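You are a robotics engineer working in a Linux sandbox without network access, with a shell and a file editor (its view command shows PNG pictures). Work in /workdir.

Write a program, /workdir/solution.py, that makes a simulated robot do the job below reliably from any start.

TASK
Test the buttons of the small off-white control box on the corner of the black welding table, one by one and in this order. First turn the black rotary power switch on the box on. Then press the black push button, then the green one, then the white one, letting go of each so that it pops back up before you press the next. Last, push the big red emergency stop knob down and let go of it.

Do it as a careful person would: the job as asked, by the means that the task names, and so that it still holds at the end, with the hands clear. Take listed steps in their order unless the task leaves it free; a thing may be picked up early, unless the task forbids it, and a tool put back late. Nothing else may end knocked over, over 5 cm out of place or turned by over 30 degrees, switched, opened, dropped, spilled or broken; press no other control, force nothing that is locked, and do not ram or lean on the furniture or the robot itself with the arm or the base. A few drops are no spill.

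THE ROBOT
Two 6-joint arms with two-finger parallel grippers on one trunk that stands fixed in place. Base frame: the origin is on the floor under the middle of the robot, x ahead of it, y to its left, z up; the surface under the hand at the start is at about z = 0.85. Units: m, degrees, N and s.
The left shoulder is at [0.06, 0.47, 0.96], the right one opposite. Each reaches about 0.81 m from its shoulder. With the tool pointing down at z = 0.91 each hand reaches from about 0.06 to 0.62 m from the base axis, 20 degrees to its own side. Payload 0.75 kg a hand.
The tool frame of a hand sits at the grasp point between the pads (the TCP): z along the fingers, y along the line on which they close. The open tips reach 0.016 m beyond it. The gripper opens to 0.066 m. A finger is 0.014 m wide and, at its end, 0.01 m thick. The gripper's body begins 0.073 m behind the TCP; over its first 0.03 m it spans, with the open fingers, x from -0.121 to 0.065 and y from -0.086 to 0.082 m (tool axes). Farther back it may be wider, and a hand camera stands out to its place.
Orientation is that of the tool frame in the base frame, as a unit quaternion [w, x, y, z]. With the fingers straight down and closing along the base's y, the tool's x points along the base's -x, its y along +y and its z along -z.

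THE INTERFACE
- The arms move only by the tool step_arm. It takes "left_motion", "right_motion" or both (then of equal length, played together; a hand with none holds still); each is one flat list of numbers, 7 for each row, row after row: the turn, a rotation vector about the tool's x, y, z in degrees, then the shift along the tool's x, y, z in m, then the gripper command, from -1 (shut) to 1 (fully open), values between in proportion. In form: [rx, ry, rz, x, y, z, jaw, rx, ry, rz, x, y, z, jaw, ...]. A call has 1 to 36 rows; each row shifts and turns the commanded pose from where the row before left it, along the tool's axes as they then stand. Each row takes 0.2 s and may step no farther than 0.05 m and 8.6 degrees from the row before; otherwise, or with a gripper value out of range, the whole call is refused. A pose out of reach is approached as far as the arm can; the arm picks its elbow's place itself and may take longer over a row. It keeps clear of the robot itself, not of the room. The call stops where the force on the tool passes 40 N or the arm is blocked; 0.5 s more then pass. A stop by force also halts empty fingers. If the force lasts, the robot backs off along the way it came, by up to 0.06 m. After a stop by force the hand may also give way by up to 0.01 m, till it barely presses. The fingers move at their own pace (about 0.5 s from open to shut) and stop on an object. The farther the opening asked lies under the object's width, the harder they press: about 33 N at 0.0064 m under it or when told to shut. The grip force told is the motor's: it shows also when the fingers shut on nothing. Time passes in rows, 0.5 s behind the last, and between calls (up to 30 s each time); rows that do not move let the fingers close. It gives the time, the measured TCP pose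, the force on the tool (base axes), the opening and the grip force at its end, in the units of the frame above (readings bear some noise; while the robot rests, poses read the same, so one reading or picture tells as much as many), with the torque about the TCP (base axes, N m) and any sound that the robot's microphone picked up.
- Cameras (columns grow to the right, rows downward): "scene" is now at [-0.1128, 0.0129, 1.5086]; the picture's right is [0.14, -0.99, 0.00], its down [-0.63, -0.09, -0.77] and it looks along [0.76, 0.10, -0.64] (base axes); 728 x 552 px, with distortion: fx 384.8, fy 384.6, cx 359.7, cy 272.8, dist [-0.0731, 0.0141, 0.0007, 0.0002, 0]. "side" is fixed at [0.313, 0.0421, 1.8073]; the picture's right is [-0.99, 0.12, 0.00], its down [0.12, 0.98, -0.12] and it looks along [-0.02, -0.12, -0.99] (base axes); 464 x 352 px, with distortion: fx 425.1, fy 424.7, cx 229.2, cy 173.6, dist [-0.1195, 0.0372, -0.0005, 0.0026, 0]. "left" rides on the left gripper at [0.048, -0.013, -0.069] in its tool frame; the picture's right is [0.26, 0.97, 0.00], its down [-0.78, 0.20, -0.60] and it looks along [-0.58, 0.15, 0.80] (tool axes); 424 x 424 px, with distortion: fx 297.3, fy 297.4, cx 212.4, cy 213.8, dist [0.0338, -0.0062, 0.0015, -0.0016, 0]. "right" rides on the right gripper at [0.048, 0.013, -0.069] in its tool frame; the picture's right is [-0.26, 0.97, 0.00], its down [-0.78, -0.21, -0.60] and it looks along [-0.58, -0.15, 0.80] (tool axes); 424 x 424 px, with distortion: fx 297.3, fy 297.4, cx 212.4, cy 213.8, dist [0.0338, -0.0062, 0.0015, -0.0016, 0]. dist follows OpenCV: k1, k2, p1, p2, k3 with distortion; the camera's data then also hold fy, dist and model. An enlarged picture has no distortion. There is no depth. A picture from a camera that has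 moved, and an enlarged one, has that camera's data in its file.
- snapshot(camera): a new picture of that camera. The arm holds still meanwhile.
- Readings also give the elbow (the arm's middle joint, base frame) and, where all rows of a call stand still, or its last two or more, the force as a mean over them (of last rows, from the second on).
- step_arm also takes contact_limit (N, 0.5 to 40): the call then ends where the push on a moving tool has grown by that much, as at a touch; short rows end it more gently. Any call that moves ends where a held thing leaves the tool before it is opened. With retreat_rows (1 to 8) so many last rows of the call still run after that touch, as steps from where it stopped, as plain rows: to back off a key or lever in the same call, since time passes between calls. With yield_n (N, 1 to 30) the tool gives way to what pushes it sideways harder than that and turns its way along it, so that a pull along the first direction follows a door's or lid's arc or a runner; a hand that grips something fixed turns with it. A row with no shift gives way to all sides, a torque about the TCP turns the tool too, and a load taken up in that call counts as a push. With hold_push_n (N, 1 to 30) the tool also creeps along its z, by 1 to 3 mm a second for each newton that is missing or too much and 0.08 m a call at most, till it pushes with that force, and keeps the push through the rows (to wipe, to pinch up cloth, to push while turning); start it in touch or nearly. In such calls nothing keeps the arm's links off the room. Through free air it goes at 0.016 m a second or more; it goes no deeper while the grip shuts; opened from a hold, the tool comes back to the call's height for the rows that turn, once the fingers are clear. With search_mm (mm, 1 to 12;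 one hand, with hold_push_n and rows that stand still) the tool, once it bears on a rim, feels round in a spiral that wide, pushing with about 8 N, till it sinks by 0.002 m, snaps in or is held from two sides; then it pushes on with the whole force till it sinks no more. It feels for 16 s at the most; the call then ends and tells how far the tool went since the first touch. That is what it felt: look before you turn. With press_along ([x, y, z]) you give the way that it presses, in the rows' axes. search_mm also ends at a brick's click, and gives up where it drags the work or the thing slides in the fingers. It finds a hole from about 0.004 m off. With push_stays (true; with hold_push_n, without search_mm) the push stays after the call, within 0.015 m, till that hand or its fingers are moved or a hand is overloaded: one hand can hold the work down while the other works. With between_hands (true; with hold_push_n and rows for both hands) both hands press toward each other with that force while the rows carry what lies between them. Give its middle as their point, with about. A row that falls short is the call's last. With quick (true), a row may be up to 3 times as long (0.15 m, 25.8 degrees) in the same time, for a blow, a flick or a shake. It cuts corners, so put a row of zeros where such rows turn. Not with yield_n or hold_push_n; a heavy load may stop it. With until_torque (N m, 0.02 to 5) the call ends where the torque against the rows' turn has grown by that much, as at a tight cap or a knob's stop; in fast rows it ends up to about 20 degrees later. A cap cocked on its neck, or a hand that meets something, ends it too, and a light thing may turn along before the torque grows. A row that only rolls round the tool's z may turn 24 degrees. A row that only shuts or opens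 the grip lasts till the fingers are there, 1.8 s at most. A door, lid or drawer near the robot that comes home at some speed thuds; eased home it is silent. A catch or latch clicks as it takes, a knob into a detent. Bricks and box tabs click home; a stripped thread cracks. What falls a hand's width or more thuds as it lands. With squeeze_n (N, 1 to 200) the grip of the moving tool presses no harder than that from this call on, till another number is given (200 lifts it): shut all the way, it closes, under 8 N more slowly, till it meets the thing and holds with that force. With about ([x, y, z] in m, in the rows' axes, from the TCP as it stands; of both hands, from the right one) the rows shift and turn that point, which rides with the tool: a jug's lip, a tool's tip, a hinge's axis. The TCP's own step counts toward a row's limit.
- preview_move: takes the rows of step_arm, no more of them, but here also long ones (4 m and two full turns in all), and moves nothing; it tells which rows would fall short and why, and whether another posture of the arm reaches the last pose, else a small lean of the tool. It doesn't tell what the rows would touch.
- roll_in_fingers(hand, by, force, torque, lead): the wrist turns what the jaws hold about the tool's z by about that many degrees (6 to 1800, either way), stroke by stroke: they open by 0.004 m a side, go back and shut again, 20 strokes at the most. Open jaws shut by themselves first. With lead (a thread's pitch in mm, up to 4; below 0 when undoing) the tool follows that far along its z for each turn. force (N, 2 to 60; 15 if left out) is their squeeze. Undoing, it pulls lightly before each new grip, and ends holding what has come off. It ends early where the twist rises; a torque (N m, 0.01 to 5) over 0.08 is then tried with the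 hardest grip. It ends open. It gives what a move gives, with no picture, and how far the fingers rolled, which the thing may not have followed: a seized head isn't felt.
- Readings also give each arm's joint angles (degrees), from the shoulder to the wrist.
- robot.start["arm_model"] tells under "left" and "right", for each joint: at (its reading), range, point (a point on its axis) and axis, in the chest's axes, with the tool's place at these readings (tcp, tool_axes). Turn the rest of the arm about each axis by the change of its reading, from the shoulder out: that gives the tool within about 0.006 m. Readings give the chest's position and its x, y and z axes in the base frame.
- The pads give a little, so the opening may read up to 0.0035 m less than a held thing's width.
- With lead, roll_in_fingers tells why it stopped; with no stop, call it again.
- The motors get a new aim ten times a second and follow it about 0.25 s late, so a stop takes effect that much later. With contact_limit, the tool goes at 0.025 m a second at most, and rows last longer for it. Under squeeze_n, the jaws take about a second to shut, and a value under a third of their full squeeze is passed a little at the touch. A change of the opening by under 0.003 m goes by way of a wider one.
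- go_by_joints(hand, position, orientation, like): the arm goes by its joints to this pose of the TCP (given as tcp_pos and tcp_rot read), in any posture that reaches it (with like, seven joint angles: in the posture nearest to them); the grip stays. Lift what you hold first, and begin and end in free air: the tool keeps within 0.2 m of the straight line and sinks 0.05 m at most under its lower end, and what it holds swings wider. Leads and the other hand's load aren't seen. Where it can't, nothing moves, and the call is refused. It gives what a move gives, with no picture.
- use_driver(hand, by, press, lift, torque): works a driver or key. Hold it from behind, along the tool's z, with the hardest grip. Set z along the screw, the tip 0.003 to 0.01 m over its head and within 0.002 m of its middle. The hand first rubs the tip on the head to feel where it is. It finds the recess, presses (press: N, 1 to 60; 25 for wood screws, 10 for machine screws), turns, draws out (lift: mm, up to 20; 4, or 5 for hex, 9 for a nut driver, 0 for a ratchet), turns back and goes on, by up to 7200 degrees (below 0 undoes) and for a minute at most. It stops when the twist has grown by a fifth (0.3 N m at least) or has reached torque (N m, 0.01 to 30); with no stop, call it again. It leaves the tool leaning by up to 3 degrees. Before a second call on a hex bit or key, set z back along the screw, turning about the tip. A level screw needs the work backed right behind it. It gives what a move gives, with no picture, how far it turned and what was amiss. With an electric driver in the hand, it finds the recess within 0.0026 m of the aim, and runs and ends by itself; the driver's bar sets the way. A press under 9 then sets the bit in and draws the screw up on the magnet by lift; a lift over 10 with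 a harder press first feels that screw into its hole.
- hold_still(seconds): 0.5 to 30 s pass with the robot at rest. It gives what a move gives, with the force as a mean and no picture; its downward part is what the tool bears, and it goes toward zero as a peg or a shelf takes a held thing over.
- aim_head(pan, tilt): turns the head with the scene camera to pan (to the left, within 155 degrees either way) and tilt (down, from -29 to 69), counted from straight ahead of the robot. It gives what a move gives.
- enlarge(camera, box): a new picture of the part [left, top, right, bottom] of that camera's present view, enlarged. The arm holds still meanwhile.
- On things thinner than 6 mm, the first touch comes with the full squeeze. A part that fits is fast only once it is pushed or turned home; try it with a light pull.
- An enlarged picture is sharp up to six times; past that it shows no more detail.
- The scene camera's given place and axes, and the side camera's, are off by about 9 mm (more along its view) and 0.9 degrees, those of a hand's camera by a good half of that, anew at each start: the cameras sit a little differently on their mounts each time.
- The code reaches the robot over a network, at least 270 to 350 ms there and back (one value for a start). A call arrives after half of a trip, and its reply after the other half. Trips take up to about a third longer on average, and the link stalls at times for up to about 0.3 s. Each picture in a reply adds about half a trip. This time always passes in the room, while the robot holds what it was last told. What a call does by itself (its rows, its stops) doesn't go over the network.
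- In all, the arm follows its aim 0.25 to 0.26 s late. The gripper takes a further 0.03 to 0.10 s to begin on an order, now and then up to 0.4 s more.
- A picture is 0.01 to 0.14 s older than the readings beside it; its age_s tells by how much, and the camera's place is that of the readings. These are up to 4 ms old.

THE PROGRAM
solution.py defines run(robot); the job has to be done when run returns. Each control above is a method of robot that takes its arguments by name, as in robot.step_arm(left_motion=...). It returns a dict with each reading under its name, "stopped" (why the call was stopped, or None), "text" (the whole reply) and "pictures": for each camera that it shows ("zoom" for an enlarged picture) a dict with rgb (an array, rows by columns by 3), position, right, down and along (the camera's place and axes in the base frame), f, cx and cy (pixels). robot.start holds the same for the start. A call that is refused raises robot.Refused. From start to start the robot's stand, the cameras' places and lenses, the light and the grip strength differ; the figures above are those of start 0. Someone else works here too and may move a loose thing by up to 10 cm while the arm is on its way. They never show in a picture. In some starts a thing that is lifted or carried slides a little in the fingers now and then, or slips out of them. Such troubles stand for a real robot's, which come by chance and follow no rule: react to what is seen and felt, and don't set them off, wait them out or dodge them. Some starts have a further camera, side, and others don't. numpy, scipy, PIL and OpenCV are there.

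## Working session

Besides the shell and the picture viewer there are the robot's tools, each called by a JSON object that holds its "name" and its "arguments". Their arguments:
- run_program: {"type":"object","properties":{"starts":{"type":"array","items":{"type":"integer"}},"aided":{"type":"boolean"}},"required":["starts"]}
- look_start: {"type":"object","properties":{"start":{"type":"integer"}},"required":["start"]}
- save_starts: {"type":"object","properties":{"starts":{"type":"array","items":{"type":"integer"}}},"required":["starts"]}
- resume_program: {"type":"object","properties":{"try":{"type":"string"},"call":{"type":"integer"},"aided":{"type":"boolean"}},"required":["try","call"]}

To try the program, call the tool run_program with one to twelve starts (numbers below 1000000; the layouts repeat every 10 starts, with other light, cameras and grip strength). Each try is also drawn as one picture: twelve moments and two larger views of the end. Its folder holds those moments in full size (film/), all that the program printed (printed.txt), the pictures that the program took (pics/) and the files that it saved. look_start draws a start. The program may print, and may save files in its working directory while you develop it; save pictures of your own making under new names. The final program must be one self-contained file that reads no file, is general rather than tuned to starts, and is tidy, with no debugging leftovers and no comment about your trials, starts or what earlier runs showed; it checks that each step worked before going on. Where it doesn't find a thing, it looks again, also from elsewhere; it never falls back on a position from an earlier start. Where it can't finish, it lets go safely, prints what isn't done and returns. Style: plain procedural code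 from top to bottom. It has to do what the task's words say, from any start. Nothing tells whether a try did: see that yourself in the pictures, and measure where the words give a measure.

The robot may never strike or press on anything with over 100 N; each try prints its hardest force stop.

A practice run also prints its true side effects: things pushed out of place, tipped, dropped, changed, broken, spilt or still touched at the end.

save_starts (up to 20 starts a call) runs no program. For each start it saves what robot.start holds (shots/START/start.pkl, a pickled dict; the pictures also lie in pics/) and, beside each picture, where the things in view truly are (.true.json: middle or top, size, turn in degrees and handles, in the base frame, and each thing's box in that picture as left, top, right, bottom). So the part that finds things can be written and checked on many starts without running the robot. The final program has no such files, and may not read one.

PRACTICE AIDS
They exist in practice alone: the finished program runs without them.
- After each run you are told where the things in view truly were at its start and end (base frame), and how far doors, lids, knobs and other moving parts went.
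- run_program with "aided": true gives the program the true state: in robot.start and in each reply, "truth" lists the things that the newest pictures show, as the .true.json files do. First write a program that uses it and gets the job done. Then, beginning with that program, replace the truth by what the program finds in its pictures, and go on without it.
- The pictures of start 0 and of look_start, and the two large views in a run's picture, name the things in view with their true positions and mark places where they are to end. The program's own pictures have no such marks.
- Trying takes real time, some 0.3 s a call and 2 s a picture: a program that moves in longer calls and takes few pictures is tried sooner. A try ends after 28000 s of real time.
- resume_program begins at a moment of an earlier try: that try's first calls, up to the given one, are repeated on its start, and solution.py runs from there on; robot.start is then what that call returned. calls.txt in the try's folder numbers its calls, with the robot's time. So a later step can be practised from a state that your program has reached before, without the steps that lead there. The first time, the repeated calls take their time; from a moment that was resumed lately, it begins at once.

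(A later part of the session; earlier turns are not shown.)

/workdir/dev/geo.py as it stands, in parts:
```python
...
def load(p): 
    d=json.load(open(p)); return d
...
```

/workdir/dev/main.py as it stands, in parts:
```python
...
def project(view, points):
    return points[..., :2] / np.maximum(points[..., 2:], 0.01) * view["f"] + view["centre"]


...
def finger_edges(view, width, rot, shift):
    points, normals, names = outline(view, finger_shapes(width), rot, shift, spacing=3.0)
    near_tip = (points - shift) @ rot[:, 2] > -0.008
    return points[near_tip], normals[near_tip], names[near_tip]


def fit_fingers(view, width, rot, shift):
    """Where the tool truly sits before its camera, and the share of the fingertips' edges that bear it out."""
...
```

```bash
cd /workdir && cat runs/007_start0/trace.txt
```

```text
scene True [448.8  55.7 895.6] -0.4
  step r 3.4 d [ -19.2 -236.8   -1.2] [ -0.1  -0.6 -90. ] -> tip [-152.4 -466.   248.1] F [10.8, 3.8, 6.7] 13 Tz -0.03 w 0.0328 0.0 elb 90.4   [0.0, -0.0, -0.0, -0.0, 0.0]
  step l 6.9 d [ 171.3  -75.  -129.5] [  0.9 -12.9  90. ] -> tip [-11.1 -14.2 120.8] F [-18.5, 20.2, -10.0] 29 Tz 0.07 w 0.033 0.2 elb 33.5   [0.0, -0.0, -0.0, -0.0, 0.0]
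  fingers [16.   7.6 -5.9] q 0.00 0.033
  look l q 0.93 tip [ -1.8 -10.6 110.7] origin [439.5  52.1 905.7] change [-9.3 -3.6 10.1] lean [ 2.3 -0.1 -0.2] 
  step l 9.1 d [-41.2  -5.7 -25.4] [ 7.4  5.8 -0.1] -> tip [-41.2 -14.4  87. ] F [-9.1, 12.2, -3.9] 16 Tz 0.0 w 0.033 0.0 elb 32.8   [0.0, -0.0, -0.0, -0.0, 0.0]
  fingers [ 4.9 -0.7 -2.6] q 0.63 0.033
  look l q 0.91 tip [-41.4 -14.1  87.1] origin [439.6  51.8 905.6] change [ 0.1 -0.3 -0.1] lean [ 2.3 -0.2 -0.4] 
  step l 11.1 d [30.6 -0.1 -2.2] [-2.8 -3.6 -0.4] -> tip [-14.  -15.5  83.4] F [-17.0, 19.6, -7.1] 27 Tz 0.06 w 0.033 0.0 elb 30.4   [0.0, -0.0, -0.0, -0.0, 0.0]
  fingers [ 4.8 -0.7 -2.3] q 0.90 0.033
  look l q 0.91 tip [-14.8 -11.   85. ] origin [440.4  47.3 904. ] change [ 0.8 -4.5 -1.6] lean [ 2.4 -0.1 -0.3] 
  step l 13.1 d [ 15.   10.6 -20. ] [0.5 1.  0.1] -> tip [ 0.3 -1.5 61. ] F [10.4, -12.0, 6.8] 17 Tz -0.01 w 0.033 0.0 elb 34.3   [0.0, -0.0, -0.0, -0.0, 0.0]
  look l q 0.88 tip [-0.  -1.1 60.9] origin [440.8  46.9 904. ] change [ 0.4 -0.4  0.1] lean [ 2.4 -0.4 -0.4] 
  blade 0.0
  step l 15.4 d [  0.5   0.6 -22. ] [ 1.7  1.9 -0.2] -> tip [ 0.3 -0.3 44. ] F [-18.7, 21.2, -6.4] 29 Tz 0.02 w 0.033 0.1 elb 33.1   [0.0, -0.0, -0.0, -0.0, 0.0]
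  step l 16.7 d [ -0.    0.  -14.4] [ 1.   0.9 -0. ] -> tip [ 0.5  0.2 33.2] F [-0.8, 0.9, 4.0] 4 Tz 0.06 w 0.033 0.0 elb 33.8   [0.0, -0.0, -0.0, -0.0, 0.0]
  step l 17.9 d [-0.4 -0.3 -9.5] [ 0.4  0.2 -0. ] -> tip [-0.1  1.2 17.3] F [3.9, -4.8, 3.9] 7 Tz 0.01 w 0.033 0.1 elb 35.7   [0.0, -0.0, -0.0, -0.0, 0.0]
  step l 19.0 d [-0.  -1.1 -3. ] [-0.4 -0.4  0.2] -> tip [ 0.8  0.8 10.9] F [12.3, -13.1, 5.0] 19 Tz 0.0 w 0.033 0.0 elb 36.9   [0.0, -0.0, -0.0, -0.0, 0.0]
  step l 20.8 d [0 0 0] [0. 0. 0.] -> tip [-1.7  0.3 10. ] F [4.5, -6.8, 4.8] 9 Tz 0.02 w 0.0089 33.4 elb 37.0   [-0.0, -0.0, -0.0, -0.0, 0.0]
  step l 23.0 d [0 0 0] [ 0.   0.  90.8] -> tip [-4.3  1.  10. ] F [2.3, -1.7, 0.4] 3 Tz 0.01 w 0.0093 33.0 elb 37.0 STOP stopped in row 7 (left hand): the force on the tool passed its limit at 40 N (the readings are from after the stop); the commanded pose is now the measured one  [32.6, -0.0, -0.0, -0.0, 0.0]
  step l 25.6 d [0 0 0] [ 0.   0.  58.2] -> tip [-6.1  3.9  9.9] F [17.5, -18.0, 10.7] 27 Tz -0.09 w 0.0093 33.4 elb 37.4 STOP stopped in row 9 (left hand): the force on the tool passed its limit at 40 N (the readings are from after the stop); the commanded pose is now the measured one  [81.3, -0.0, -0.0, -0.0, 0.0]
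  step l 26.9 d [0 0 0] [0.  0.  9.6] -> tip [-6.4  4.7  9.8] F [1.6, -0.3, 2.1] 3 Tz 0.2 w 0.0094 33.1 elb 37.5  click [90.0, -0.0, -0.0, -0.0, 0.0]
  step l 28.8 d [0 0 0] [0. 0. 0.] -> tip [-6.   4.1  9.4] F [11.1, -10.7, 3.5] 16 Tz 0.03 w 0.0332 0.1 elb 37.5   [90.0, -0.0, -0.0, -0.0, 0.0]
  step l 30.3 d [-0.6  0.7 50.6] [-2.4  2.2 -0.3] -> tip [-6.1  4.8 42.5] F [4.2, -3.8, -5.5] 8 Tz -0.05 w 0.0332 0.1 elb 33.0   [90.0, -0.0, -0.0, -0.0, 0.0]
  step l 31.3 d [-0.2 -0.2 17.5] [-1.5  1.3 -0.5] -> tip [-5.2  3.7 63.5] F [9.5, -10.3, -0.7] 14 Tz -0.01 w 0.0332 0.1 elb 33.3   [90.0, -0.0, -0.0, -0.0, 0.0]
  step l 32.4 d [ 4.9 -3.4  1.5] [-1.2  0.9 -0. ] -> tip [-1.3 -0.3 76.4] F [-10.5, 10.9, -7.8] 17 Tz -0.05 w 0.0332 0.0 elb 31.2   [90.0, -0.0, -0.0, -0.0, 0.0]
  look l q 0.98 tip [ 3.3 -3.4 79.2] origin [436.1  50.1 901.3] change [-4.7  3.2 -2.7] lean [ 2.  -0.5 -0.2] 
  blade 90.0
PRESS ((-0.055, 0.007), 0.008, 0.004)
  step l 36.5 d [-57.5   9.9 -21.1] [  4.7   0.2 -89.7] -> tip [-53.    8.4  50.1] F [17.9, -20.4, 3.9] 27 Tz -0.06 w 0.0332 0.1 elb 56.2   [90.0, -0.0, -0.0, -0.0, 0.0]
  look l q 0.88 tip [-56.1  11.8  48.5] origin [439.2  46.7 902.9] change [ 3.1 -3.4  1.6] lean [ 2.3 -0.1 -0.9] 
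  step l 38.8 d [0 0 0] [0. 0. 0.] -> tip [-57.6  11.2  49. ] F [10.0, -12.0, -0.9] 16 Tz 0.0 w 0.0 23.3 elb 56.4   [90.0, -0.0, -0.0, -0.0, 0.0]
  step l 40.1 d [  2.4  -4.1 -13.1] [-0.8 -0.5 -0.6] -> tip [-54.1   6.8  45.1] F [9.9, -10.0, 4.5] 15 Tz -0.04 w 0.0 24.5 elb 57.2   [90.0, -0.0, -0.0, -0.0, 0.0]
  step l 41.3 d [ -0.8   0.1 -11.3] [ 0.4  0.4 -0. ] -> tip [-55.1   7.8  35.9] F [8.7, -10.0, 4.5] 14 Tz -0.04 w 0.0 24.7 elb 58.9   [90.0, -0.0, -0.0, -0.0, 0.0]
  step l 42.4 d [ 0.2 -0.8 -7.2] [0.4 0.1 0.1] -> tip [-55.4   7.1  33. ] F [-5.7, 7.2, -1.4] 9 Tz 0.0 w 0.0 23.7 elb 59.5   [90.0, -0.0, -0.0, -0.0, 0.0]
  step l 43.7 d [ 0.5 -0.2 -5.9] [0.4 0.3 0.1] -> tip [-56.    5.8  30.2] F [-7.1, 9.2, -1.0] 12 Tz 0.02 w 0.0 24.8 elb 59.7   [90.0, -0.0, -0.0, -0.0, 0.0]
  step l 44.7 d [ 1.1  1.  -4.6] [ 0.2  0.6 -0.4] -> tip [-56.4   6.4  23.8] F [-11.5, 13.3, -1.6] 18 Tz -0.01 w 0.0 24.2 elb 59.6   [90.0, -0.0, -0.0, -0.0, 0.0]
  step l 45.8 d [ 1.3  0.6 -3. ] [-0.4 -0.1 -0.2] -> tip [-54.3   7.1  19.4] F [5.6, -6.2, 5.6] 10 Tz -0.04 w 0.0 24.5 elb 60.2   [90.0, -0.0, -0.0, -0.0, 0.0]
  step l 46.9 d [ 0.  0. -5.] [0. 0. 0.] -> tip [-53.9   6.9  17.4] F [3.6, -5.2, 5.7] 9 Tz -0.06 w 0.0 24.3 elb 60.6   [90.0, -0.0, -0.0, -0.0, 0.0]
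  step l 48.0 d [ 0.  0. -5.] [0. 0. 0.] -> tip [-53.9   6.9  12.7] F [3.4, -4.5, 5.3] 8 Tz -0.02 w 0.0 24.1 elb 61.5   [90.0, -0.0, -0.0, -0.0, 0.0]
  step l 49.0 d [ 0.  0. -5.] [0. 0. 0.] -> tip [-53.    6.   10.1] F [1.8, -3.5, 6.7] 8 Tz -0.03 w 0.0 24.5 elb 61.7   [90.0, 1.3, -0.0, -0.0, 0.0]
  step l 50.1 d [ 0.  0. -5.] [0. 0. 0.] -> tip [-52.8   6.    7.3] F [1.8, -3.8, 10.4] 11 Tz -0.05 w 0.0 24.4 elb 62.1  click [90.0, 4.0, -0.0, -0.0, 0.0]
  step l 51.1 d [ 0.  0. -5.] [0. 0. 0.] -> tip [-52.7   6.    7.1] F [7.4, -8.7, 17.8] 21 Tz -0.04 w 0.0 23.9 elb 63.0   [90.0, 4.0, -0.0, -0.0, 0.0]
  step l 52.6 d [ 0.2 -0.2 50.9] [0.6 0.7 0.1] -> tip [-53.3   7.3  45.7] F [-14.0, 17.7, -4.4] 23 Tz 0.0 w 0.0 24.5 elb 54.9   [90.0, -0.0, -0.0, -0.0, 0.0, -194.4]
  step l 53.6 d [ 0.6 -1.1 12.3] [-0.2 -0.6 -0.2] -> tip [-52.1   5.6  57.7] F [-14.6, 19.4, -6.9] 25 Tz -0.06 w 0.0 23.8 elb 51.8   [90.0, -0.0, -0.0, -0.0, 0.0, -194.4]
PRESS ((-0.055, -0.043), 0.008, 0.004)
  step l 54.9 d [ -3.6 -47.9   0.3] [-1.2 -2.2  0.3] -> tip [-53.3 -41.6  57.2] F [-15.7, 21.9, -7.9] 28 Tz -0.01 w 0.033 0.0 elb 33.9   [90.0, -0.0, -0.0, -0.0, 0.0, -194.4]
  look l q 0.93 tip [-54.2 -41.4  56.6] origin [440.1  46.5 903.5] change [ 0.9 -0.2  0.6] lean [ 2.3 -0.1 -0.6] 
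  step l 57.2 d [0 0 0] [0. 0. 0.] -> tip [-54.  -42.3  56.9] F [-7.5, 11.7, -2.6] 14 Tz 0.0 w 0.0002 25.8 elb 33.3   [90.0, -0.0, -0.0, -0.0, 0.0, -194.4]
  step l 58.5 d [ -1.1  -0.6 -16.6] [-0.1 -0.1  0.2] -> tip [-55.7 -43.3  29.6] F [15.2, -19.0, 5.5] 25 Tz -0.07 w 0.0002 25.8 elb 38.0   [90.0, -0.0, -0.0, -0.0, 0.0, -194.4]
  step l 59.6 d [ 0.4  0.6 -4.3] [-0.8 -1.   0.3] -> tip [-56.  -43.1  16.9] F [19.5, -26.5, 3.4] 33 Tz 0.04 w 0.0002 25.8 elb 41.9   [90.0, -0.0, -0.0, -0.0, 0.0, -194.4]
  step l 60.6 d [ 0.  0. -5.] [0. 0. 0.] -> tip [-56.5 -42.7  12. ] F [19.6, -25.9, 2.6] 33 Tz -0.01 w 0.0002 25.6 elb 44.3   [90.0, -0.0, -0.0, -0.0, 0.0, -194.4]
  step l 61.7 d [ 0.  0. -5.] [0. 0. 0.] -> tip [-56.1 -43.4   9.8] F [18.0, -24.3, 4.3] 31 Tz 0.01 w 0.0002 25.6 elb 44.8   [90.0, -0.0, 1.6, -0.0, 0.0, -193.2]
  step l 62.7 d [ 0.  0. -5.] [0. 0. 0.] -> tip [-56.  -43.1   7.7] F [16.4, -24.1, 5.0] 30 Tz 0.05 w 0.0002 25.6 elb 45.8  click [90.0, -0.0, 3.8, -0.0, 0.0]
  step l 63.8 d [ 0.  0. -5.] [0. 0. 0.] -> tip [-55.7 -43.4   7.4] F [14.5, -19.6, 7.4] 25 Tz 0.02 w 0.0002 25.9 elb 46.3   [90.0, -0.0, 4.0, -0.0, 0.0]
  step l 65.2 d [ 0.  -0.  50.6] [0.  0.  0.4] -> tip [-56.1 -42.8  64.4] F [-14.8, 20.5, -7.5] 26 Tz 0.1 w 0.0002 25.8 elb 36.0   [90.0, -0.0, -0.0, -0.0, 0.0]
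PRESS ((-0.055, -0.093), 0.008, 0.004)
  step l 68.7 d [-93.1 404.4 175.9] [ 1.8  5.  -0.1] -> tip [-149.6  359.7  235.5] F [1.1, -1.2, -8.1] 8 Tz 0.02 w 0.0002 26.0 elb 91.1   [90.0, -0.0, -0.0, -0.0, 0.0]
  step r 72.5 d [ 138.   302.1 -119.2] [0.8 0.5 0.2] -> tip [  -9.9 -157.   120.2] F [-18.4, -17.7, -10.7] 28 Tz 0.07 w 0.0328 0.0 elb 39.8   [90.0, -0.0, -0.0, -0.0, 0.0]
  fingers [-2.1 -2.3  5.5] q 0.19 0.0328
  look r q 0.98 tip [ -14.6 -170.5  124.6] origin [444.9  60.  899.1] change [ 4.8 13.5 -4.4] lean [ 0.1  0.4 -0.4] 
  step r 74.6 d [-30.5  15.7 -39.6] [ 0.6  0.  -0.4] -> tip [ -44.  -152.7   69.2] F [18.5, 19.2, 3.8] 27 Tz 0.01 w 0.0328 0.0 elb 55.8   [90.0, -0.0, -0.0, -0.0, 0.0]
  fingers [-1.3 -2.3  4.1] q 0.56 0.0328
  look r q 0.98 tip [ -44.  -152.2   68.8] origin [444.9  59.4 899.5] change [ 0.  -0.6  0.4] lean [ 0.2  0.4 -0.4] 
  step r 76.6 d [33.7 -3.4 16.2] [ 1.2 -1.2  0.1] -> tip [ -14.3 -154.    99.5] F [-18.2, -17.9, -9.3] 27 Tz -0.05 w 0.0328 0.1 elb 45.1   [90.0, -0.0, -0.0, -0.0, 0.0]
  fingers [-1.2 -2.3  3.3] q 0.75 0.0328
  look r q 0.96 tip [ -11.8 -153.4   96.1] origin [442.4  58.8 902.9] change [-2.5 -0.6  3.4] lean [ 0.2  0.4 -0.4] 
  step r 79.0 d [-42.4  60.9 -38.1] [-1.4  0.8  0.2] -> tip [-50.8 -96.   58.2] F [-16.8, -22.1, -7.3] 29 Tz 0.01 w 0.0328 0.0 elb 40.8   [90.0, -0.0, -0.0, -0.0, 0.0]
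  look r q 0.99 tip [-51.3 -95.8  58.2] origin [442.9  58.6 902.9] change [ 0.5 -0.2 -0. ] lean [ 0.1  0.5 -0.5] 
  step r 81.3 d [0 0 0] [0. 0. 0.] -> tip [-51.5 -94.6  58.5] F [-15.9, -21.2, -8.2] 28 Tz -0.03 w 0.0002 26.1 elb 40.4   [90.0, -0.0, -0.0, -0.0, 0.0]
  step r 82.5 d [ -3.4   1.6 -17.3] [-0.2  0.1 -0.3] -> tip [-53.  -93.1  41.2] F [5.5, 7.3, 5.5] 11 Tz -0.03 w 0.0002 25.8 elb 43.9   [90.0, -0.0, -0.0, -0.0, 0.0]
  step r 83.5 d [-2.   0.  -9.5] [-0.  -0.1 -0. ] -> tip [-55.7 -93.5  25.1] F [9.7, 11.5, 5.1] 16 Tz 0.01 w 0.0002 26.0 elb 47.1   [90.0, -0.0, -0.0, -0.0, 0.0]
  step r 84.7 d [ 0.6  0.3 -3. ] [ 0.4 -0.6  0.2] -> tip [-55.7 -92.2  17.2] F [12.6, 16.2, 3.5] 21 Tz 0.0 w 0.0002 25.8 elb 48.6   [90.0, -0.0, -0.0, -0.0, 0.0]
  step r 85.9 d [ 0.  0. -5.] [0. 0. 0.] -> tip [-55.4 -92.   15.2] F [11.2, 14.8, 3.9] 19 Tz 0.03 w 0.0002 26.4 elb 49.1   [90.0, -0.0, -0.0, -0.0, 0.0]
  step r 87.0 d [ 0.  0. -5.] [0. 0. 0.] -> tip [-55.5 -91.9  10.7] F [12.6, 15.8, 5.0] 21 Tz 0.02 w 0.0002 26.0 elb 50.0   [90.0, -0.0, -0.0, 1.2, 0.0]
  step r 88.0 d [ 0.  0. -5.] [0. 0. 0.] -> tip [-55.5 -91.9   7.8] F [13.3, 17.5, 9.7] 24 Tz -0.02 w 0.0002 26.0 elb 50.7  click [90.0, -0.0, -0.0, 4.0, 0.0]
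  step r 89.1 d [ 0.  0. -5.] [0. 0. 0.] -> tip [-55.5 -91.9   7.8] F [12.1, 16.0, 11.1] 23 Tz 0.0 w 0.0002 25.4 elb 51.8   [90.0, -0.0, -0.0, 4.0, 0.0]
  step r 90.6 d [ 0.1  0.1 50.2] [-0.3  0.3 -0.3] -> tip [-56.2 -92.3  58. ] F [-15.9, -21.4, -7.5] 28 Tz -0.03 w 0.0002 25.6 elb 41.9   [90.0, -0.0, -0.0, -0.0, 0.0]
PRESS ((0.0, -0.172), 0.038, 0.007)
  step r 92.5 d [ 55.8 -80.   30. ] [-0.3  0.3  0.1] -> tip [  -0.2 -168.5   73. ] F [19.7, 18.9, 4.7] 28 Tz -0.04 w 0.0331 0.0 elb 46.5   [90.0, -0.0, -0.0, -0.0, 0.0]
  look r q 0.95 tip [   0.3 -168.8   73. ] origin [442.4  58.9 902.9] change [-0.5  0.4 -0. ] lean [ 0.1  0.4 -0.4] 
  step r 94.8 d [0 0 0] [0. 0. 0.] -> tip [  -1.3 -170.4   73.6] F [-3.3, -0.9, -7.1] 8 Tz -0.02 w 0.0001 25.9 elb 46.5   [90.0, -0.0, -0.0, -0.0, 0.0]
  step r 96.0 d [  0.9  -1.9 -10.6] [ 1.5 -1.1  0.1] -> tip [   1.8 -171.2   62.1] F [19.7, 19.8, 4.9] 28 Tz -0.1 w 0.0001 25.3 elb 51.7   [90.0, -0.0, -0.0, -0.0, 0.0]
  step r 97.1 d [-1.9 -0.7 -5.5] [ 0.2  0.  -0.1] -> tip [   0.6 -173.    56.7] F [19.2, 18.5, 4.3] 27 Tz 0.0 w 0.0001 26.3 elb 53.9   [90.0, -0.0, -0.0, -0.0, 0.0]
  step r 98.3 d [-0.6  1.  -3. ] [ 0.2  0.  -0.1] -> tip [   1.5 -172.5   55.1] F [17.0, 14.5, 4.9] 23 Tz 0.03 w 0.0001 26.0 elb 54.4   [90.0, -0.0, -0.0, -0.0, 0.0]
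  step r 99.3 d [-1.4  0.6 -3. ] [-0.2  0.1  0.1] -> tip [   0.1 -172.5   50.7] F [18.3, 14.7, 4.3] 24 Tz 0.05 w 0.0001 25.9 elb 55.4   [90.0, -0.0, -0.0, -0.0, 0.0]
  step r 100.4 d [ 0.  0. -5.] [0. 0. 0.] -> tip [  -0.4 -172.5   46.1] F [19.2, 17.8, 4.9] 27 Tz 0.0 w 0.0001 25.4 elb 56.3   [90.0, -0.0, -0.0, -0.0, 0.0]
  step r 101.4 d [ 0.  0. -5.] [0. 0. 0.] -> tip [  -0.5 -172.4   41.4] F [18.7, 16.6, 3.9] 25 Tz 0.06 w 0.0001 26.4 elb 57.3   [90.0, -0.0, -0.0, -0.0, 0.0]
  step r 102.5 d [ 0.  0. -5.] [0. 0. 0.] -> tip [  -0.5 -172.3   40.2] F [17.0, 15.1, 5.9] 23 Tz 0.02 w 0.0001 25.8 elb 58.1   [90.0, -0.0, -0.0, -0.0, 0.1]
  step r 103.6 d [ 0.  0. -5.] [0. 0. 0.] -> tip [  -0.4 -172.3   40.1] F [15.3, 14.8, 8.9] 23 Tz 0.03 w 0.0001 26.3 elb 59.1   [90.0, -0.0, -0.0, -0.0, 0.3]
  step r 104.7 d [ 0.  0. -5.] [0. 0. 0.] -> tip [  -0.1 -172.3   38.4] F [9.5, 10.5, 7.6] 16 Tz 0.01 w 0.0001 26.0 elb 59.8   [90.0, -0.0, -0.0, -0.0, 2.0]
  step r 105.7 d [ 0.  0. -5.] [0. 0. 0.] -> tip [  -0.1 -172.1   34.2] F [8.4, 7.2, 4.5] 12 Tz 0.03 w 0.0001 25.7 elb 60.6  click [90.0, -0.0, -0.0, -0.0, 6.9]
  step r 106.8 d [ 0.  0. -5.] [0. 0. 0.] -> tip [   0.2 -171.7   33.3] F [10.9, 11.2, 13.1] 20 Tz 0.03 w 0.0001 25.7 elb 60.9   [90.0, -0.0, -0.0, -0.0, 7.0]
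  step r 108.2 d [ 0.4  0.3 54.7] [-1.5  1.1  0.1] -> tip [  -0.4 -172.8   86.5] F [-17.4, -16.3, -6.8] 25 Tz 0.02 w 0.0001 26.1 elb 47.7   [90.0, -0.0, -0.0, -0.0, 7.0]
  step r 111.3 d [-150.7 -296.3  154.3] [-0.6 -0.2 -0.2] -> tip [-146.5 -468.4  236.5] F [9.5, 3.0, 6.9] 12 Tz -0.06 w 0.0001 25.7 elb 91.6   [90.0, -0.0, -0.0, -0.0, 7.0]
```

View /workdir/runs/007_start0/film.png

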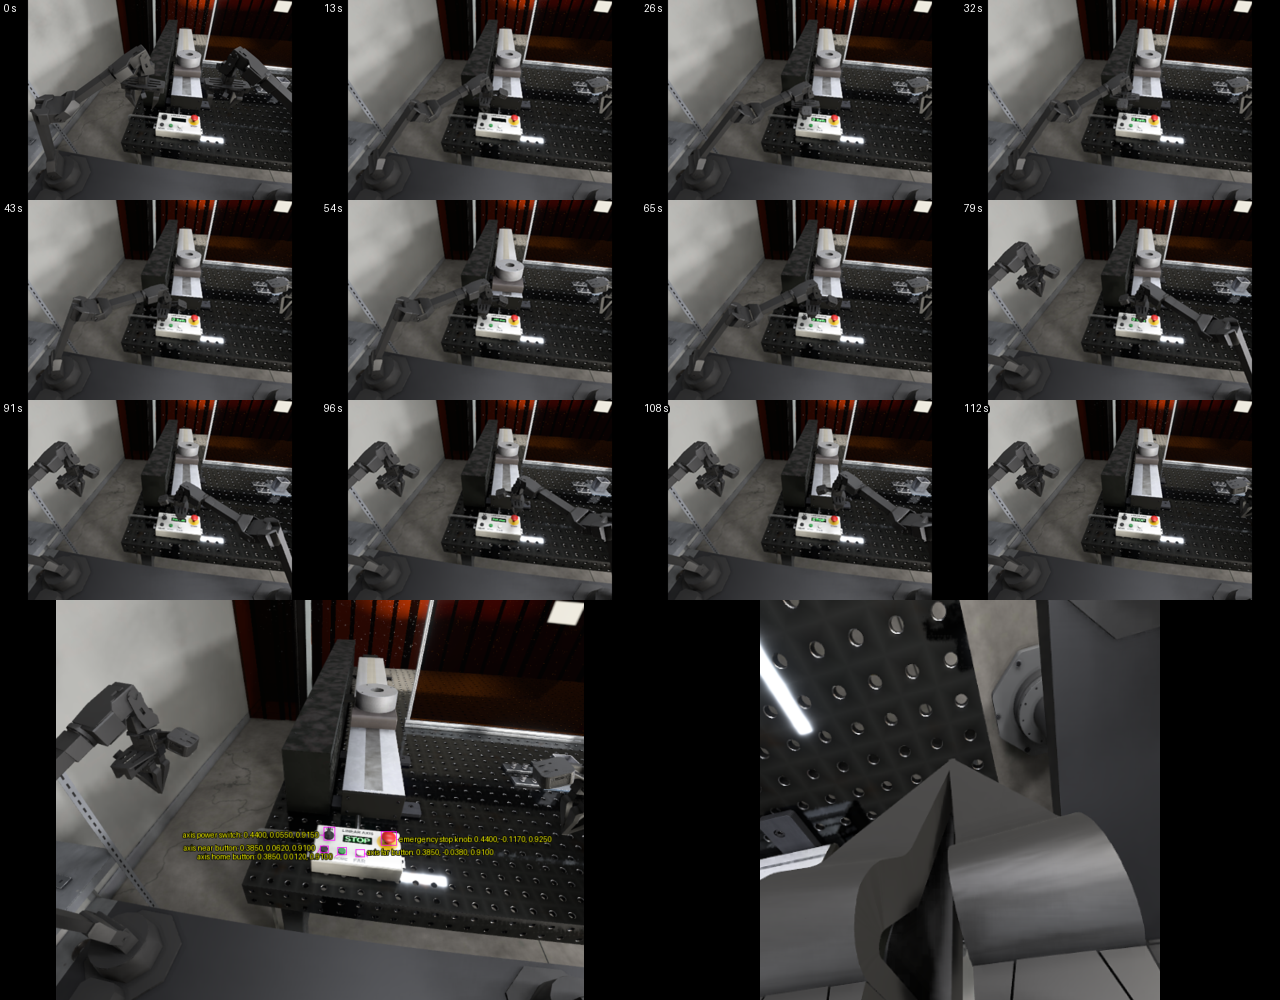

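```bash
cd /workdir && cut -c1-260 runs/007_start1/trace.txt | sed 's/the force on the tool passed its limit.*measured one//'
```

```text
scene True [493.9  94.7 909.7] 0.6
  step l 3.4 d [ 220.7  -46.3 -115.9] [ -0.5 -16.1  88.8] -> tip [-12.7 -12.6 122.2] F [-20.4, 17.8, -10.8] 29 Tz 0.07 w 0.0329 0.1 elb 35.0   [0.0, -0.0, -0.0, -0.0, 0.0]
  fingers [  5.8  -4.9 -16.2] q 0.29 0.0329
  look l q 0.93 tip [ -4.1 -23.2 128.2] origin [485.2 105.2 903.7] change [-8.7 10.5 -6. ] lean [ 0.4 -3.2 -2.3] 
  step l 5.5 d [-37.5   5.5 -42.7] [12.3  8.6 -2.3] -> tip [-39.3 -15.7  87.2] F [-11.0, 11.4, -4.7] 17 Tz 0.02 w 0.0329 0.0 elb 31.6   [0.0, -0.0, -0.0, -0.0, 0.0]
  fingers [-0.1 -5.9 -4.8] q 0.10 0.0329
  look l q 0.90 tip [-40.  -15.8  84.1] origin [485.9 105.3 906.8] change [0.7 0.1 3.1] lean [-0.4 -2.8 -2.6] 
  step l 7.5 d [28.6  2.   0.8] [-4.9 -3.5 -0.5] -> tip [-15.  -16.8  83.1] F [-15.7, 14.5, -4.8] 22 Tz -0.01 w 0.0329 0.1 elb 31.5   [0.0, -0.0, -0.0, -0.0, 0.0]
  fingers [-0.5 -6.  -4. ] q 0.81 0.0329
  look l q 0.92 tip [-20.9 -16.7  87.5] origin [491.8 105.2 902.4] change [ 5.9 -0.  -4.4] lean [-0.1 -2.9 -2.5] 
  step l 9.3 d [ 20.8  16.8 -22.5] [ 0.3  0.6 -0. ] -> tip [ 2.  -0.8 69.8] F [3.6, -3.1, 6.7] 8 Tz -0.02 w 0.0329 0.1 elb 34.1   [0.0, -0.0, -0.0, -0.0, 0.0]
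  look l q 0.86 tip [ 1.4 -0.5 69.8] origin [492.3 104.9 902.4] change [ 0.5 -0.3 -0. ] lean [ 0.1 -3.5 -2.6] 
  blade -1.0
  step l 11.3 d [ -0.6  -0.  -26. ] [3.  2.  0.4] -> tip [ 0.1  0.2 41.1] F [-6.5, 4.6, 1.5] 8 Tz 0.02 w 0.0329 0.0 elb 33.3   [0.0, -0.0, -0.0, -0.0, 0.0]
  step l 12.5 d [  0.1  -0.3 -13.1] [ 0.9  0.6 -0.5] -> tip [-0.4  0.  29.2] F [3.5, -3.7, 6.0] 8 Tz -0.04 w 0.0329 0.1 elb 33.4   [0.0, -0.0, -0.0, -0.0, 0.0]
  step l 13.5 d [ 0.6 -0.2 -7.8] [ 0.6  0.7 -0.3] -> tip [-0.5  0.8 20.6] F [-6.1, 3.9, 2.7] 8 Tz -0.04 w 0.0329 0.0 elb 33.1   [0.0, -0.0, -0.0, -0.0, 0.0]
  step l 14.5 d [ 0.5 -0.8 -3.9] [-0.  -0.   0.1] -> tip [ 0.4  0.2 17.6] F [3.7, -2.8, 6.7] 8 Tz -0.06 w 0.0329 0.0 elb 33.7   [0.0, -0.0, -0.0, -0.0, 0.0]
  step l 15.5 d [-0.3 -0.3 -3. ] [0.1 0.2 0.1] -> tip [-0.2  0.4 10.6] F [-25.0, 20.3, -6.1] 33 Tz 0.0 w 0.0329 0.1 elb 33.0   [0.0, -0.0, -0.0, -0.0, 0.0]
  step l 17.3 d [0 0 0] [0. 0. 0.] -> tip [-1.2  0.4 10.6] F [-8.7, 6.3, 2.4] 11 Tz 0.03 w 0.0089 32.9 elb 33.0   [0.4, -0.0, -0.0, -0.0, 0.0]
  step l 19.3 d [0 0 0] [ 0.   0.  91.1] -> tip [-3.4  1.3 10.6] F [19.7, -16.6, 10.1] 28 Tz -0.02 w 0.009 33.4 elb 32.8 STOP stopped in row 7 (left hand): the force on the tool passed its limit at 40 N (the readings are from after the stop); the commanded pos
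  step l 21.9 d [0 0 0] [ 0.   0.  60.2] -> tip [-5.3  4.4 10.7] F [-10.5, 8.6, 1.7] 14 Tz 0.18 w 0.0089 32.8 elb 33.7  click [90.0, -0.0, -0.0, -0.0, 0.0]
  step l 23.7 d [0 0 0] [0. 0. 0.] -> tip [-3.5  3.  10.7] F [-2.8, 2.9, -0.6] 4 Tz -0.01 w 0.033 0.0 elb 33.7   [90.0, -0.0, -0.0, -0.0, 0.0]
  step l 25.1 d [-1.   0.9 49.3] [-3.3  3.4 -0.4] -> tip [-3.5  1.6 41.6] F [0.5, -0.9, -7.4] 7 Tz -0.01 w 0.033 0.0 elb 33.5   [90.0, -0.0, -0.0, -0.0, 0.0]
  step l 26.1 d [-0.4  1.7 18.4] [-1.1  1.5 -0.2] -> tip [-3.5  1.7 63.5] F [9.9, -8.2, -2.5] 13 Tz -0.02 w 0.033 0.0 elb 34.2   [90.0, -0.0, -0.0, -0.0, 0.0]
  step l 27.1 d [ 3.4 -1.6  1.5] [-0.2  0.5  0.1] -> tip [-1.   1.7 72. ] F [-7.7, 6.7, -7.3] 13 Tz 0.01 w 0.033 0.0 elb 32.3   [90.0, -0.0, -0.0, -0.0, 0.0]
  look l q 0.99 tip [ 4.  -1.7 72.5] origin [487.3 108.3 901.9] change [-5.1  3.4 -0.5] lean [-0.4 -2.7 -2.6] 
  blade 90.0
PRESS ((-0.055, 0.007), 0.008, 0.004)
  step l 31.1 d [-57.8   6.9 -14.4] [  6.8   0.2 -89.8] -> tip [-51.3   6.5  53.7] F [21.4, -20.3, 3.2] 30 Tz -0.02 w 0.033 0.0 elb 52.2   [90.0, -0.0, -0.0, -0.0, 0.0]
  look l q 0.88 tip [-55.7   8.9  53. ] origin [491.7 105.9 902.6] change [ 4.4 -2.4  0.7] lean [-0.4 -2.5 -3. ] 
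  step l 33.3 d [0 0 0] [0. 0. 0.] -> tip [-56.6   8.9  53.7] F [21.7, -18.5, 3.8] 29 Tz -0.02 w 0.0002 25.9 elb 52.8   [90.0, -0.0, -0.0, -0.0, 0.0]
  step l 34.5 d [  1.7  -1.8 -15.2] [ 0.1 -0.4 -0.4] -> tip [-55.3   6.8  45.3] F [15.2, -13.0, 4.4] 20 Tz -0.08 w 0.0002 26.1 elb 54.5   [90.0, -0.0, -0.0, -0.0, 0.0]
  step l 35.7 d [  0.5   0.1 -11.4] [0.5 0.3 0. ] -> tip [-56.6   6.1  36.4] F [11.8, -11.2, 4.5] 17 Tz 0.03 w 0.0002 26.1 elb 56.3   [90.0, -0.0, -0.0, -0.0, 0.0]
  step l 36.7 d [ 1.7  0.7 -7.4] [0.3 0.7 0. ] -> tip [-55.4   6.4  36. ] F [-0.5, -0.4, 2.2] 2 Tz 0.06 w 0.0002 26.3 elb 56.4   [90.0, -0.0, -0.0, -0.0, 0.0]
  step l 37.7 d [ 0.6  0.4 -7.2] [0.5 0.6 0. ] -> tip [-54.4   7.5  30.6] F [-11.7, 8.7, -0.4] 15 Tz 0.03 w 0.0002 25.5 elb 56.4   [90.0, -0.0, -0.0, -0.0, 0.0]
  step l 38.7 d [-0.6 -0.6 -4.8] [-0.   0.3  0. ] -> tip [-54.1   8.2  27.3] F [-4.6, 5.4, 2.8] 8 Tz -0.04 w 0.0002 25.3 elb 56.4   [90.0, -0.0, -0.0, -0.0, 0.0]
  step l 39.7 d [-0.9 -1.2 -3.3] [-0.1 -0.1  0.1] -> tip [-54.3   6.   25.7] F [3.7, -2.7, 5.9] 7 Tz -0.02 w 0.0002 25.6 elb 56.4   [90.0, -0.0, -0.0, -0.0, 0.0]
  step l 40.7 d [-0.7  1.  -3. ] [-0.  -0.   0.1] -> tip [-55.2   7.   20.2] F [5.1, -3.8, 6.4] 9 Tz 0.03 w 0.0002 25.8 elb 57.4   [90.0, -0.0, -0.0, -0.0, 0.0]
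  step l 41.8 d [ 0.  0. -5.] [0. 0. 0.] -> tip [-55.1   6.9  15.4] F [5.1, -3.3, 6.0] 9 Tz 0.01 w 0.0002 26.0 elb 58.3   [90.0, -0.0, -0.0, -0.0, 0.0]
  step l 42.8 d [ 0.  0. -5.] [0. 0. 0.] -> tip [-55.4   7.3  11. ] F [4.7, -4.1, 5.5] 8 Tz -0.02 w 0.0002 25.7 elb 59.2   [90.0, -0.0, -0.0, -0.0, 0.0]
  step l 43.8 d [ 0.  0. -5.] [0. 0. 0.] -> tip [-55.2   6.9   8.5] F [3.0, -2.9, 7.9] 9 Tz 0.01 w 0.0002 25.8 elb 59.7  click [90.0, 2.5, -0.0, -0.0, 0.0]
  step l 44.8 d [ 0.  0. -5.] [0. 0. 0.] -> tip [-54.8   6.8   6.6] F [11.2, -10.4, 16.3] 22 Tz 0.02 w 0.0002 25.5 elb 60.1   [90.0, 4.0, -0.0, -0.0, 0.0]
  step l 46.2 d [ 0.1 -0.  51.4] [ 0.3  0.2 -0.3] -> tip [-55.7   7.5  44.2] F [-14.0, 13.5, -6.7] 21 Tz 0.0 w 0.0002 25.9 elb 52.6   [90.0, -0.0, -0.0, -0.0, 0.0, -194.4]
  step l 47.2 d [ 0.8 -0.4 13.8] [-0.5 -0.7  0.1] -> tip [-55.5   7.2  52.5] F [-10.3, 8.3, -7.7] 15 Tz 0.04 w 0.0002 26.0 elb 50.9   [90.0, -0.0, -0.0, -0.0, 0.0, -194.4]
PRESS ((-0.055, -0.043), 0.008, 0.004)
  step l 48.4 d [  0.5 -49.7   5.5] [-1.8 -2.   0.1] -> tip [-54.5 -41.2  70.1] F [-19.8, 20.5, -8.5] 30 Tz 0.03 w 0.033 0.1 elb 32.1   [90.0, -0.0, -0.0, -0.0, 0.0, -194.4]
  look l q 0.93 tip [-54.4 -41.6  70. ] origin [491.6 106.3 902.7] change [-0.1  0.4  0.1] lean [-0.4 -2.6 -2.7] 
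  step l 50.6 d [0 0 0] [0. 0. 0.] -> tip [-55.1 -42.3  70.1] F [-20.1, 22.1, -9.0] 31 Tz 0.0 w 0.0 25.7 elb 31.5   [90.0, -0.0, -0.0, -0.0, 0.0, -194.4]
  step l 52.0 d [  0.3  -0.9 -22.5] [0.8 0.7 0. ] -> tip [-54.6 -44.3  51.9] F [-1.2, -0.7, 3.9] 4 Tz 0.02 w 0.0 26.0 elb 34.6   [90.0, -0.0, -0.0, -0.0, 0.0, -194.4]
  step l 53.2 d [ -0.4   1.2 -14.3] [0.2 0.5 0.1] -> tip [-54.8 -42.4  32.6] F [-5.0, 5.0, -1.0] 7 Tz -0.02 w 0.0 25.8 elb 38.6   [90.0, -0.0, -0.0, -0.0, 0.0, -194.4]
  step l 54.2 d [-0.3 -0.4 -5.7] [-0.3 -0.4  0.1] -> tip [-55.  -43.8  25.4] F [9.5, -8.9, 5.9] 14 Tz -0.06 w 0.0 25.4 elb 40.2   [90.0, -0.0, -0.0, -0.0, 0.0, -194.4]
  step l 55.2 d [-0.1  0.9 -3. ] [-0.2 -0.4 -0.2] -> tip [-56.7 -42.9  12.4] F [17.4, -18.6, 3.9] 26 Tz 0.0 w 0.0 26.0 elb 42.8   [90.0, -0.0, -0.0, -0.0, 0.0, -194.4]
  step l 56.2 d [ 0.  0. -5.] [0. 0. 0.] -> tip [-56.4 -43.1   8.5] F [17.8, -18.4, 5.4] 26 Tz -0.04 w 0.0 25.8 elb 43.7   [90.0, -0.0, 2.2, -0.0, 0.0, -179.4]
  step l 57.2 d [ 0.  0. -5.] [0. 0. 0.] -> tip [-56.4 -42.9   6.6] F [18.8, -18.4, 10.3] 28 Tz 0.0 w 0.0 25.5 elb 44.3  click [90.0, -0.0, 4.0, -0.0, 0.0]
  step l 58.1 d [ 0.  0. -5.] [0. 0. 0.] -> tip [-56.3 -43.    6.5] F [15.9, -16.1, 11.9] 26 Tz 0.01 w 0.0 25.9 elb 45.3   [90.0, -0.0, 4.0, -0.0, 0.0]
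  step l 59.5 d [-0.   0.  51.5] [-0.2 -0.1  0. ] -> tip [-56.1 -43.7  60.5] F [-21.2, 22.2, -8.8] 32 Tz -0.04 w 0.0 26.2 elb 33.5   [90.0, -0.0, -0.0, -0.0, 0.0]
PRESS ((-0.055, -0.093), 0.008, 0.004)
  step l 60.8 d [ -0.2 -47.4  -2.7] [-5.9 -7.3 -0.3] -> tip [-55.4 -90.3  59. ] F [-3.7, 4.1, 1.7] 6 Tz -0.05 w 0.0327 0.0 elb 33.5   [90.0, -0.0, -0.0, -0.0, 0.0]
  look l q 0.96 tip [-55.2 -91.3  59.2] origin [491.4 107.2 902.5] change [-0.2  0.9 -0.2] lean [-0.2 -3.  -2.5] 
  step l 63.2 d [0 0 0] [0. 0. 0.] -> tip [-54.3 -93.2  57.8] F [7.1, -7.6, 6.2] 12 Tz -0.03 w 0.0 25.4 elb 33.7   [90.0, -0.0, -0.0, -0.0, 0.0]
  step l 64.4 d [ -0.6   0.2 -17. ] [ 0.6 -0.2  0.3] -> tip [-55.3 -93.1  35.1] F [12.2, -14.3, 6.4] 20 Tz 0.05 w 0.0 26.1 elb 38.4   [90.0, -0.0, -0.0, -0.0, 0.0]
  step l 65.4 d [ 0.2  0.3 -6.8] [-0.1 -0.8 -0.1] -> tip [-56.3 -93.2  20.1] F [16.7, -21.1, 4.7] 27 Tz 0.02 w 0.0 25.9 elb 41.4   [90.0, -0.0, -0.0, -0.0, 0.0]
  step l 66.4 d [ 0.  0. -5.] [0. 0. 0.] -> tip [-55.6 -93.2  16.8] F [15.3, -18.5, 3.8] 24 Tz 0.02 w 0.0 25.2 elb 42.2   [90.0, -0.0, -0.0, -0.0, 0.0]
  step l 67.4 d [ 0.  0. -5.] [0. 0. 0.] -> tip [-55.3 -93.2  11.3] F [15.3, -19.6, 3.7] 25 Tz -0.01 w 0.0 25.8 elb 43.3   [90.0, -0.0, -0.0, 0.0, 0.0]
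  step l 68.5 d [ 0.  0. -5.] [0. 0. 0.] -> tip [-54.9 -93.8  10.2] F [12.5, -15.7, 5.6] 21 Tz 0.02 w 0.0 25.4 elb 43.6   [90.0, -0.0, -0.0, 1.1, 0.0]
  step l 69.5 d [ 0.  0. -5.] [0. 0. 0.] -> tip [-54.8 -93.8   6.6] F [16.7, -20.3, 8.7] 28 Tz 0.01 w 0.0 25.3 elb 44.7  click [90.0, -0.0, -0.0, 4.0, 0.0]
  step l 70.5 d [ 0.  0. -5.] [0. 0. 0.] -> tip [-54.6 -93.7   6.6] F [14.9, -17.9, 11.3] 26 Tz 0.01 w 0.0 25.9 elb 45.9   [90.0, -0.0, -0.0, 4.0, 0.0]
  step l 72.0 d [ 0.  -0.1 51.5] [0.  0.2 0. ] -> tip [-54.9 -94.2  60.4] F [-14.0, 15.7, -5.2] 22 Tz -0.05 w 0.0 25.9 elb 33.8   [90.0, -0.0, -0.0, -0.0, 0.0]
PRESS ((0.0, -0.172), 0.038, 0.007)
  step l 75.6 d [-146.   394.9  181.4] [4.9 9.4 3.1] -> tip [-199.7  303.3  233.8] F [1.1, -1.3, -7.8] 8 Tz 0.04 w 0.0 25.8 elb 92.5   [90.0, -0.0, -0.0, -0.0, 0.0]
  step r 80.2 d [ 179.4  418.4 -120.1] [  0.5 -20.6 -89.9] -> tip [ -10.5 -157.2  117.8] F [-22.7, -23.1, -12.0] 35 Tz -0.07 w 0.0329 0.0 elb 33.7   [90.0, -0.0, -0.0, -0.0, 0.0]
  fingers [25.3 -7.1 -4.4] q 0.07 0.0329
  look r q 0.96 tip [ -12.9 -155.9  120.8] origin [493.8 105.9 899.6] change [ 2.4 -1.3 -2.9] lean [ 1.5 -0.1  1.3] 
  step r 82.2 d [-30.4   2.4 -35.2] [-6.5  7.   0.8] -> tip [ -43.  -152.8   84.2] F [-22.5, -25.5, -10.3] 36 Tz 0.05 w 0.0329 0.0 elb 32.0   [90.0, -0.0, -0.0, -0.0, 0.0]
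  fingers [ 3.5 -2.1  2.4] q 0.70 0.0329
  look r q 0.97 tip [ -39.8 -155.1   80.4] origin [490.6 108.2 903.4] change [-3.2  2.3  3.8] lean [1.8 0.2 1.3] 
  step r 84.3 d [ 38.9 -17.1   7.4] [ 4.2 -2.5  0.5] -> tip [  -2.2 -171.    85.2] F [4.1, 5.0, 3.5] 7 Tz -0.06 w 0.0329 0.0 elb 31.0   [90.0, -0.0, -0.0, -0.0, 0.0]
  look r q 0.92 tip [  -2.2 -170.9   84.9] origin [490.6 108.1 903.6] change [ 0.1 -0.1  0.2] lean [ 1.8 -0.2  1.4] 
  step r 86.5 d [0 0 0] [0. 0. 0.] -> tip [  -2.  -170.9   84.7] F [-3.6, -2.8, -0.9] 5 Tz 0.01 w 0.0 25.8 elb 31.0   [90.0, -0.0, -0.0, -0.0, 0.0]
  step r 87.7 d [  1.7  -1.3 -15.7] [ 1.  -0.9  0.1] -> tip [   0.  -171.    51.5] F [26.6, 25.9, 7.3] 38 Tz 0.02 w 0.0 26.1 elb 39.7   [90.0, -0.0, -0.0, -0.0, 0.0]
  step r 88.7 d [ 0.  0. -5.] [0. 0. 0.] -> tip [   0.3 -171.4   46.3] F [26.3, 25.3, 6.3] 37 Tz 0.01 w 0.0 26.0 elb 41.3   [90.0, -0.0, -0.0, -0.0, 0.0]
  step r 89.7 d [ 0.  0. -5.] [0. 0. 0.] -> tip [   0.2 -171.6   41.7] F [26.3, 25.6, 6.0] 37 Tz 0.03 w 0.0 26.1 elb 42.5   [90.0, -0.0, -0.0, -0.0, 0.0]
  step r 90.7 d [ 0.  0. -5.] [0. 0. 0.] -> tip [   0.7 -171.3   39.5] F [25.7, 24.3, 7.4] 36 Tz 0.03 w 0.0 25.5 elb 43.5   [90.0, -0.0, -0.0, -0.0, 0.1]
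  step r 91.7 d [ 0.  0. -5.] [0. 0. 0.] -> tip [   0.8 -171.4   39.1] F [22.4, 22.0, 9.5] 33 Tz 0.01 w 0.0 26.1 elb 44.4   [90.0, -0.0, -0.0, -0.0, 0.1]
  step r 92.7 d [ 0.  0. -5.] [0. 0. 0.] -> tip [   0.7 -171.4   38.8] F [19.0, 19.4, 11.4] 29 Tz 0.02 w 0.0 26.1 elb 45.6   [90.0, -0.0, -0.0, -0.0, 0.3]
  step r 93.7 d [ 0.  0. -5.] [0. 0. 0.] -> tip [   0.6 -171.5   36.7] F [17.3, 16.6, 9.1] 26 Tz 0.03 w 0.0 26.1 elb 46.6   [90.0, -0.0, -0.0, -0.0, 2.6]
  step r 94.6 d [ 0.  0. -5.] [0. 0. 0.] -> tip [   1.5 -170.9   32.1] F [15.1, 15.7, 9.4] 24 Tz -0.03 w 0.0 25.8 elb 47.6  click [90.0, -0.0, -0.0, -0.0, 7.0]
  step r 95.6 d [ 0.  0. -5.] [0. 0. 0.] -> tip [   1.6 -171.    31.9] F [16.9, 16.1, 13.1] 27 Tz 0.04 w 0.0 25.9 elb 48.2   [90.0, -0.0, -0.0, -0.0, 7.0]
  step r 97.0 d [ 0.1  0.  56.1] [-0.3  0.1 -0. ] -> tip [   1.5 -171.9   86.6] F [-23.8, -21.7, -9.7] 34 Tz -0.02 w 0.0 25.8 elb 34.5   [90.0, -0.0, -0.0, -0.0, 7.0]
  step r 100.4 d [-200.9 -344.1  154.2] [-11.1   8.4  -0.7] -> tip [-202.4 -515.8  238.5] F [9.7, 3.4, 9.2] 14 Tz 0.0 w 0.0 26.6 elb 90.9   [90.0, -0.0, -0.0, -0.0, 7.0]
```

```bash
cd /workdir && cat > dev/fing.py <<'EOF'
import sys, pickle, cv2, numpy as np
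sys.path.insert(0,'dev')
import main as m
tiles=[]
for run in sys.argv[1:]:
    L=pickle.load(open(f'runs/{run}/log.pkl','rb'))
    F=[e for e in L if e['kind']=='fingers']
    for i,e in enumerate(F):
        view,width,rot,shift=e['args']
        s,q=m.fit_fingers(view,width,rot,shift)
        img=cv2.cvtColor(np.clip(view['light'],0,255).astype(np.uint8),cv2.COLOR_GRAY2BGR)
        p,n,names=m.finger_edges(view,width,rot,s)
        img=cv2.resize(img,None,fx=1,fy=1)
        for x,y in m.project(view,p): cv2.circle(img,(int(round(x)),int(round(y))),0,(0,0,255),-1)
        cv2.putText(img,f'{run[4:]} q{q:.2f}',(5,20),0,0.6,(0,255,0),2)
        tiles.append(img)
while len(tiles)%4: tiles.append(tiles[0]*0)
cv2.imwrite('pics/a.png',np.vstack([np.hstack(tiles[i:i+4]) for i in range(0,len(tiles),4)]))
EOF
python dev/fing.py 007_start0 007_start1; python - <<'EOF'
import json,glob
f=glob.glob('/workdir/shots/0/pics/*scene*.true.json')[0]
print(open(f).read()[:1800])
EOF
```

```text
{"time_s": 0.0, "things": [{"name": "axis power switch", "centre": [0.44, 0.055, 0.915], "handles": [[0.44, 0.055, 0.922]], "moves": "turns", "axis": [0.0, 0.0, -1.0], "pivot": [0.44, 0.055, 0.906], "now": 0.0, "shut_open": [0.0, 90.0], "box": [369, 316, 384, 331]}, {"name": "axis near button", "centre": [0.385, 0.062, 0.91], "handles": [[0.385, 0.062, 0.914]], "moves": "slides", "axis": [0.0, 0.0, -1.0], "now": -0.0, "shut_open": [0.0, 0.004], "box": [364, 339, 375, 348]}, {"name": "axis home button", "centre": [0.385, 0.012, 0.91], "handles": [[0.385, 0.012, 0.914]], "moves": "slides", "axis": [0.0, 0.0, -1.0], "now": -0.0, "shut_open": [0.0, 0.004], "box": [388, 341, 400, 351]}, {"name": "axis far button", "centre": [0.385, -0.038, 0.91], "handles": [[0.385, -0.038, 0.914]], "moves": "slides",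 "axis": [0.0, 0.0, -1.0], "now": -0.0, "shut_open": [0.0, 0.004], "box": [413, 344, 425, 354]}, {"name": "emergency stop knob", "centre": [0.44, -0.117, 0.932], "handles": [[0.44, -0.117, 0.935]], "moves": "slides", "axis": [0.0, 0.0, -1.0], "now": 0.0, "shut_open": [0.0, 0.007], "box": [449, 317, 470, 337]}]}
```

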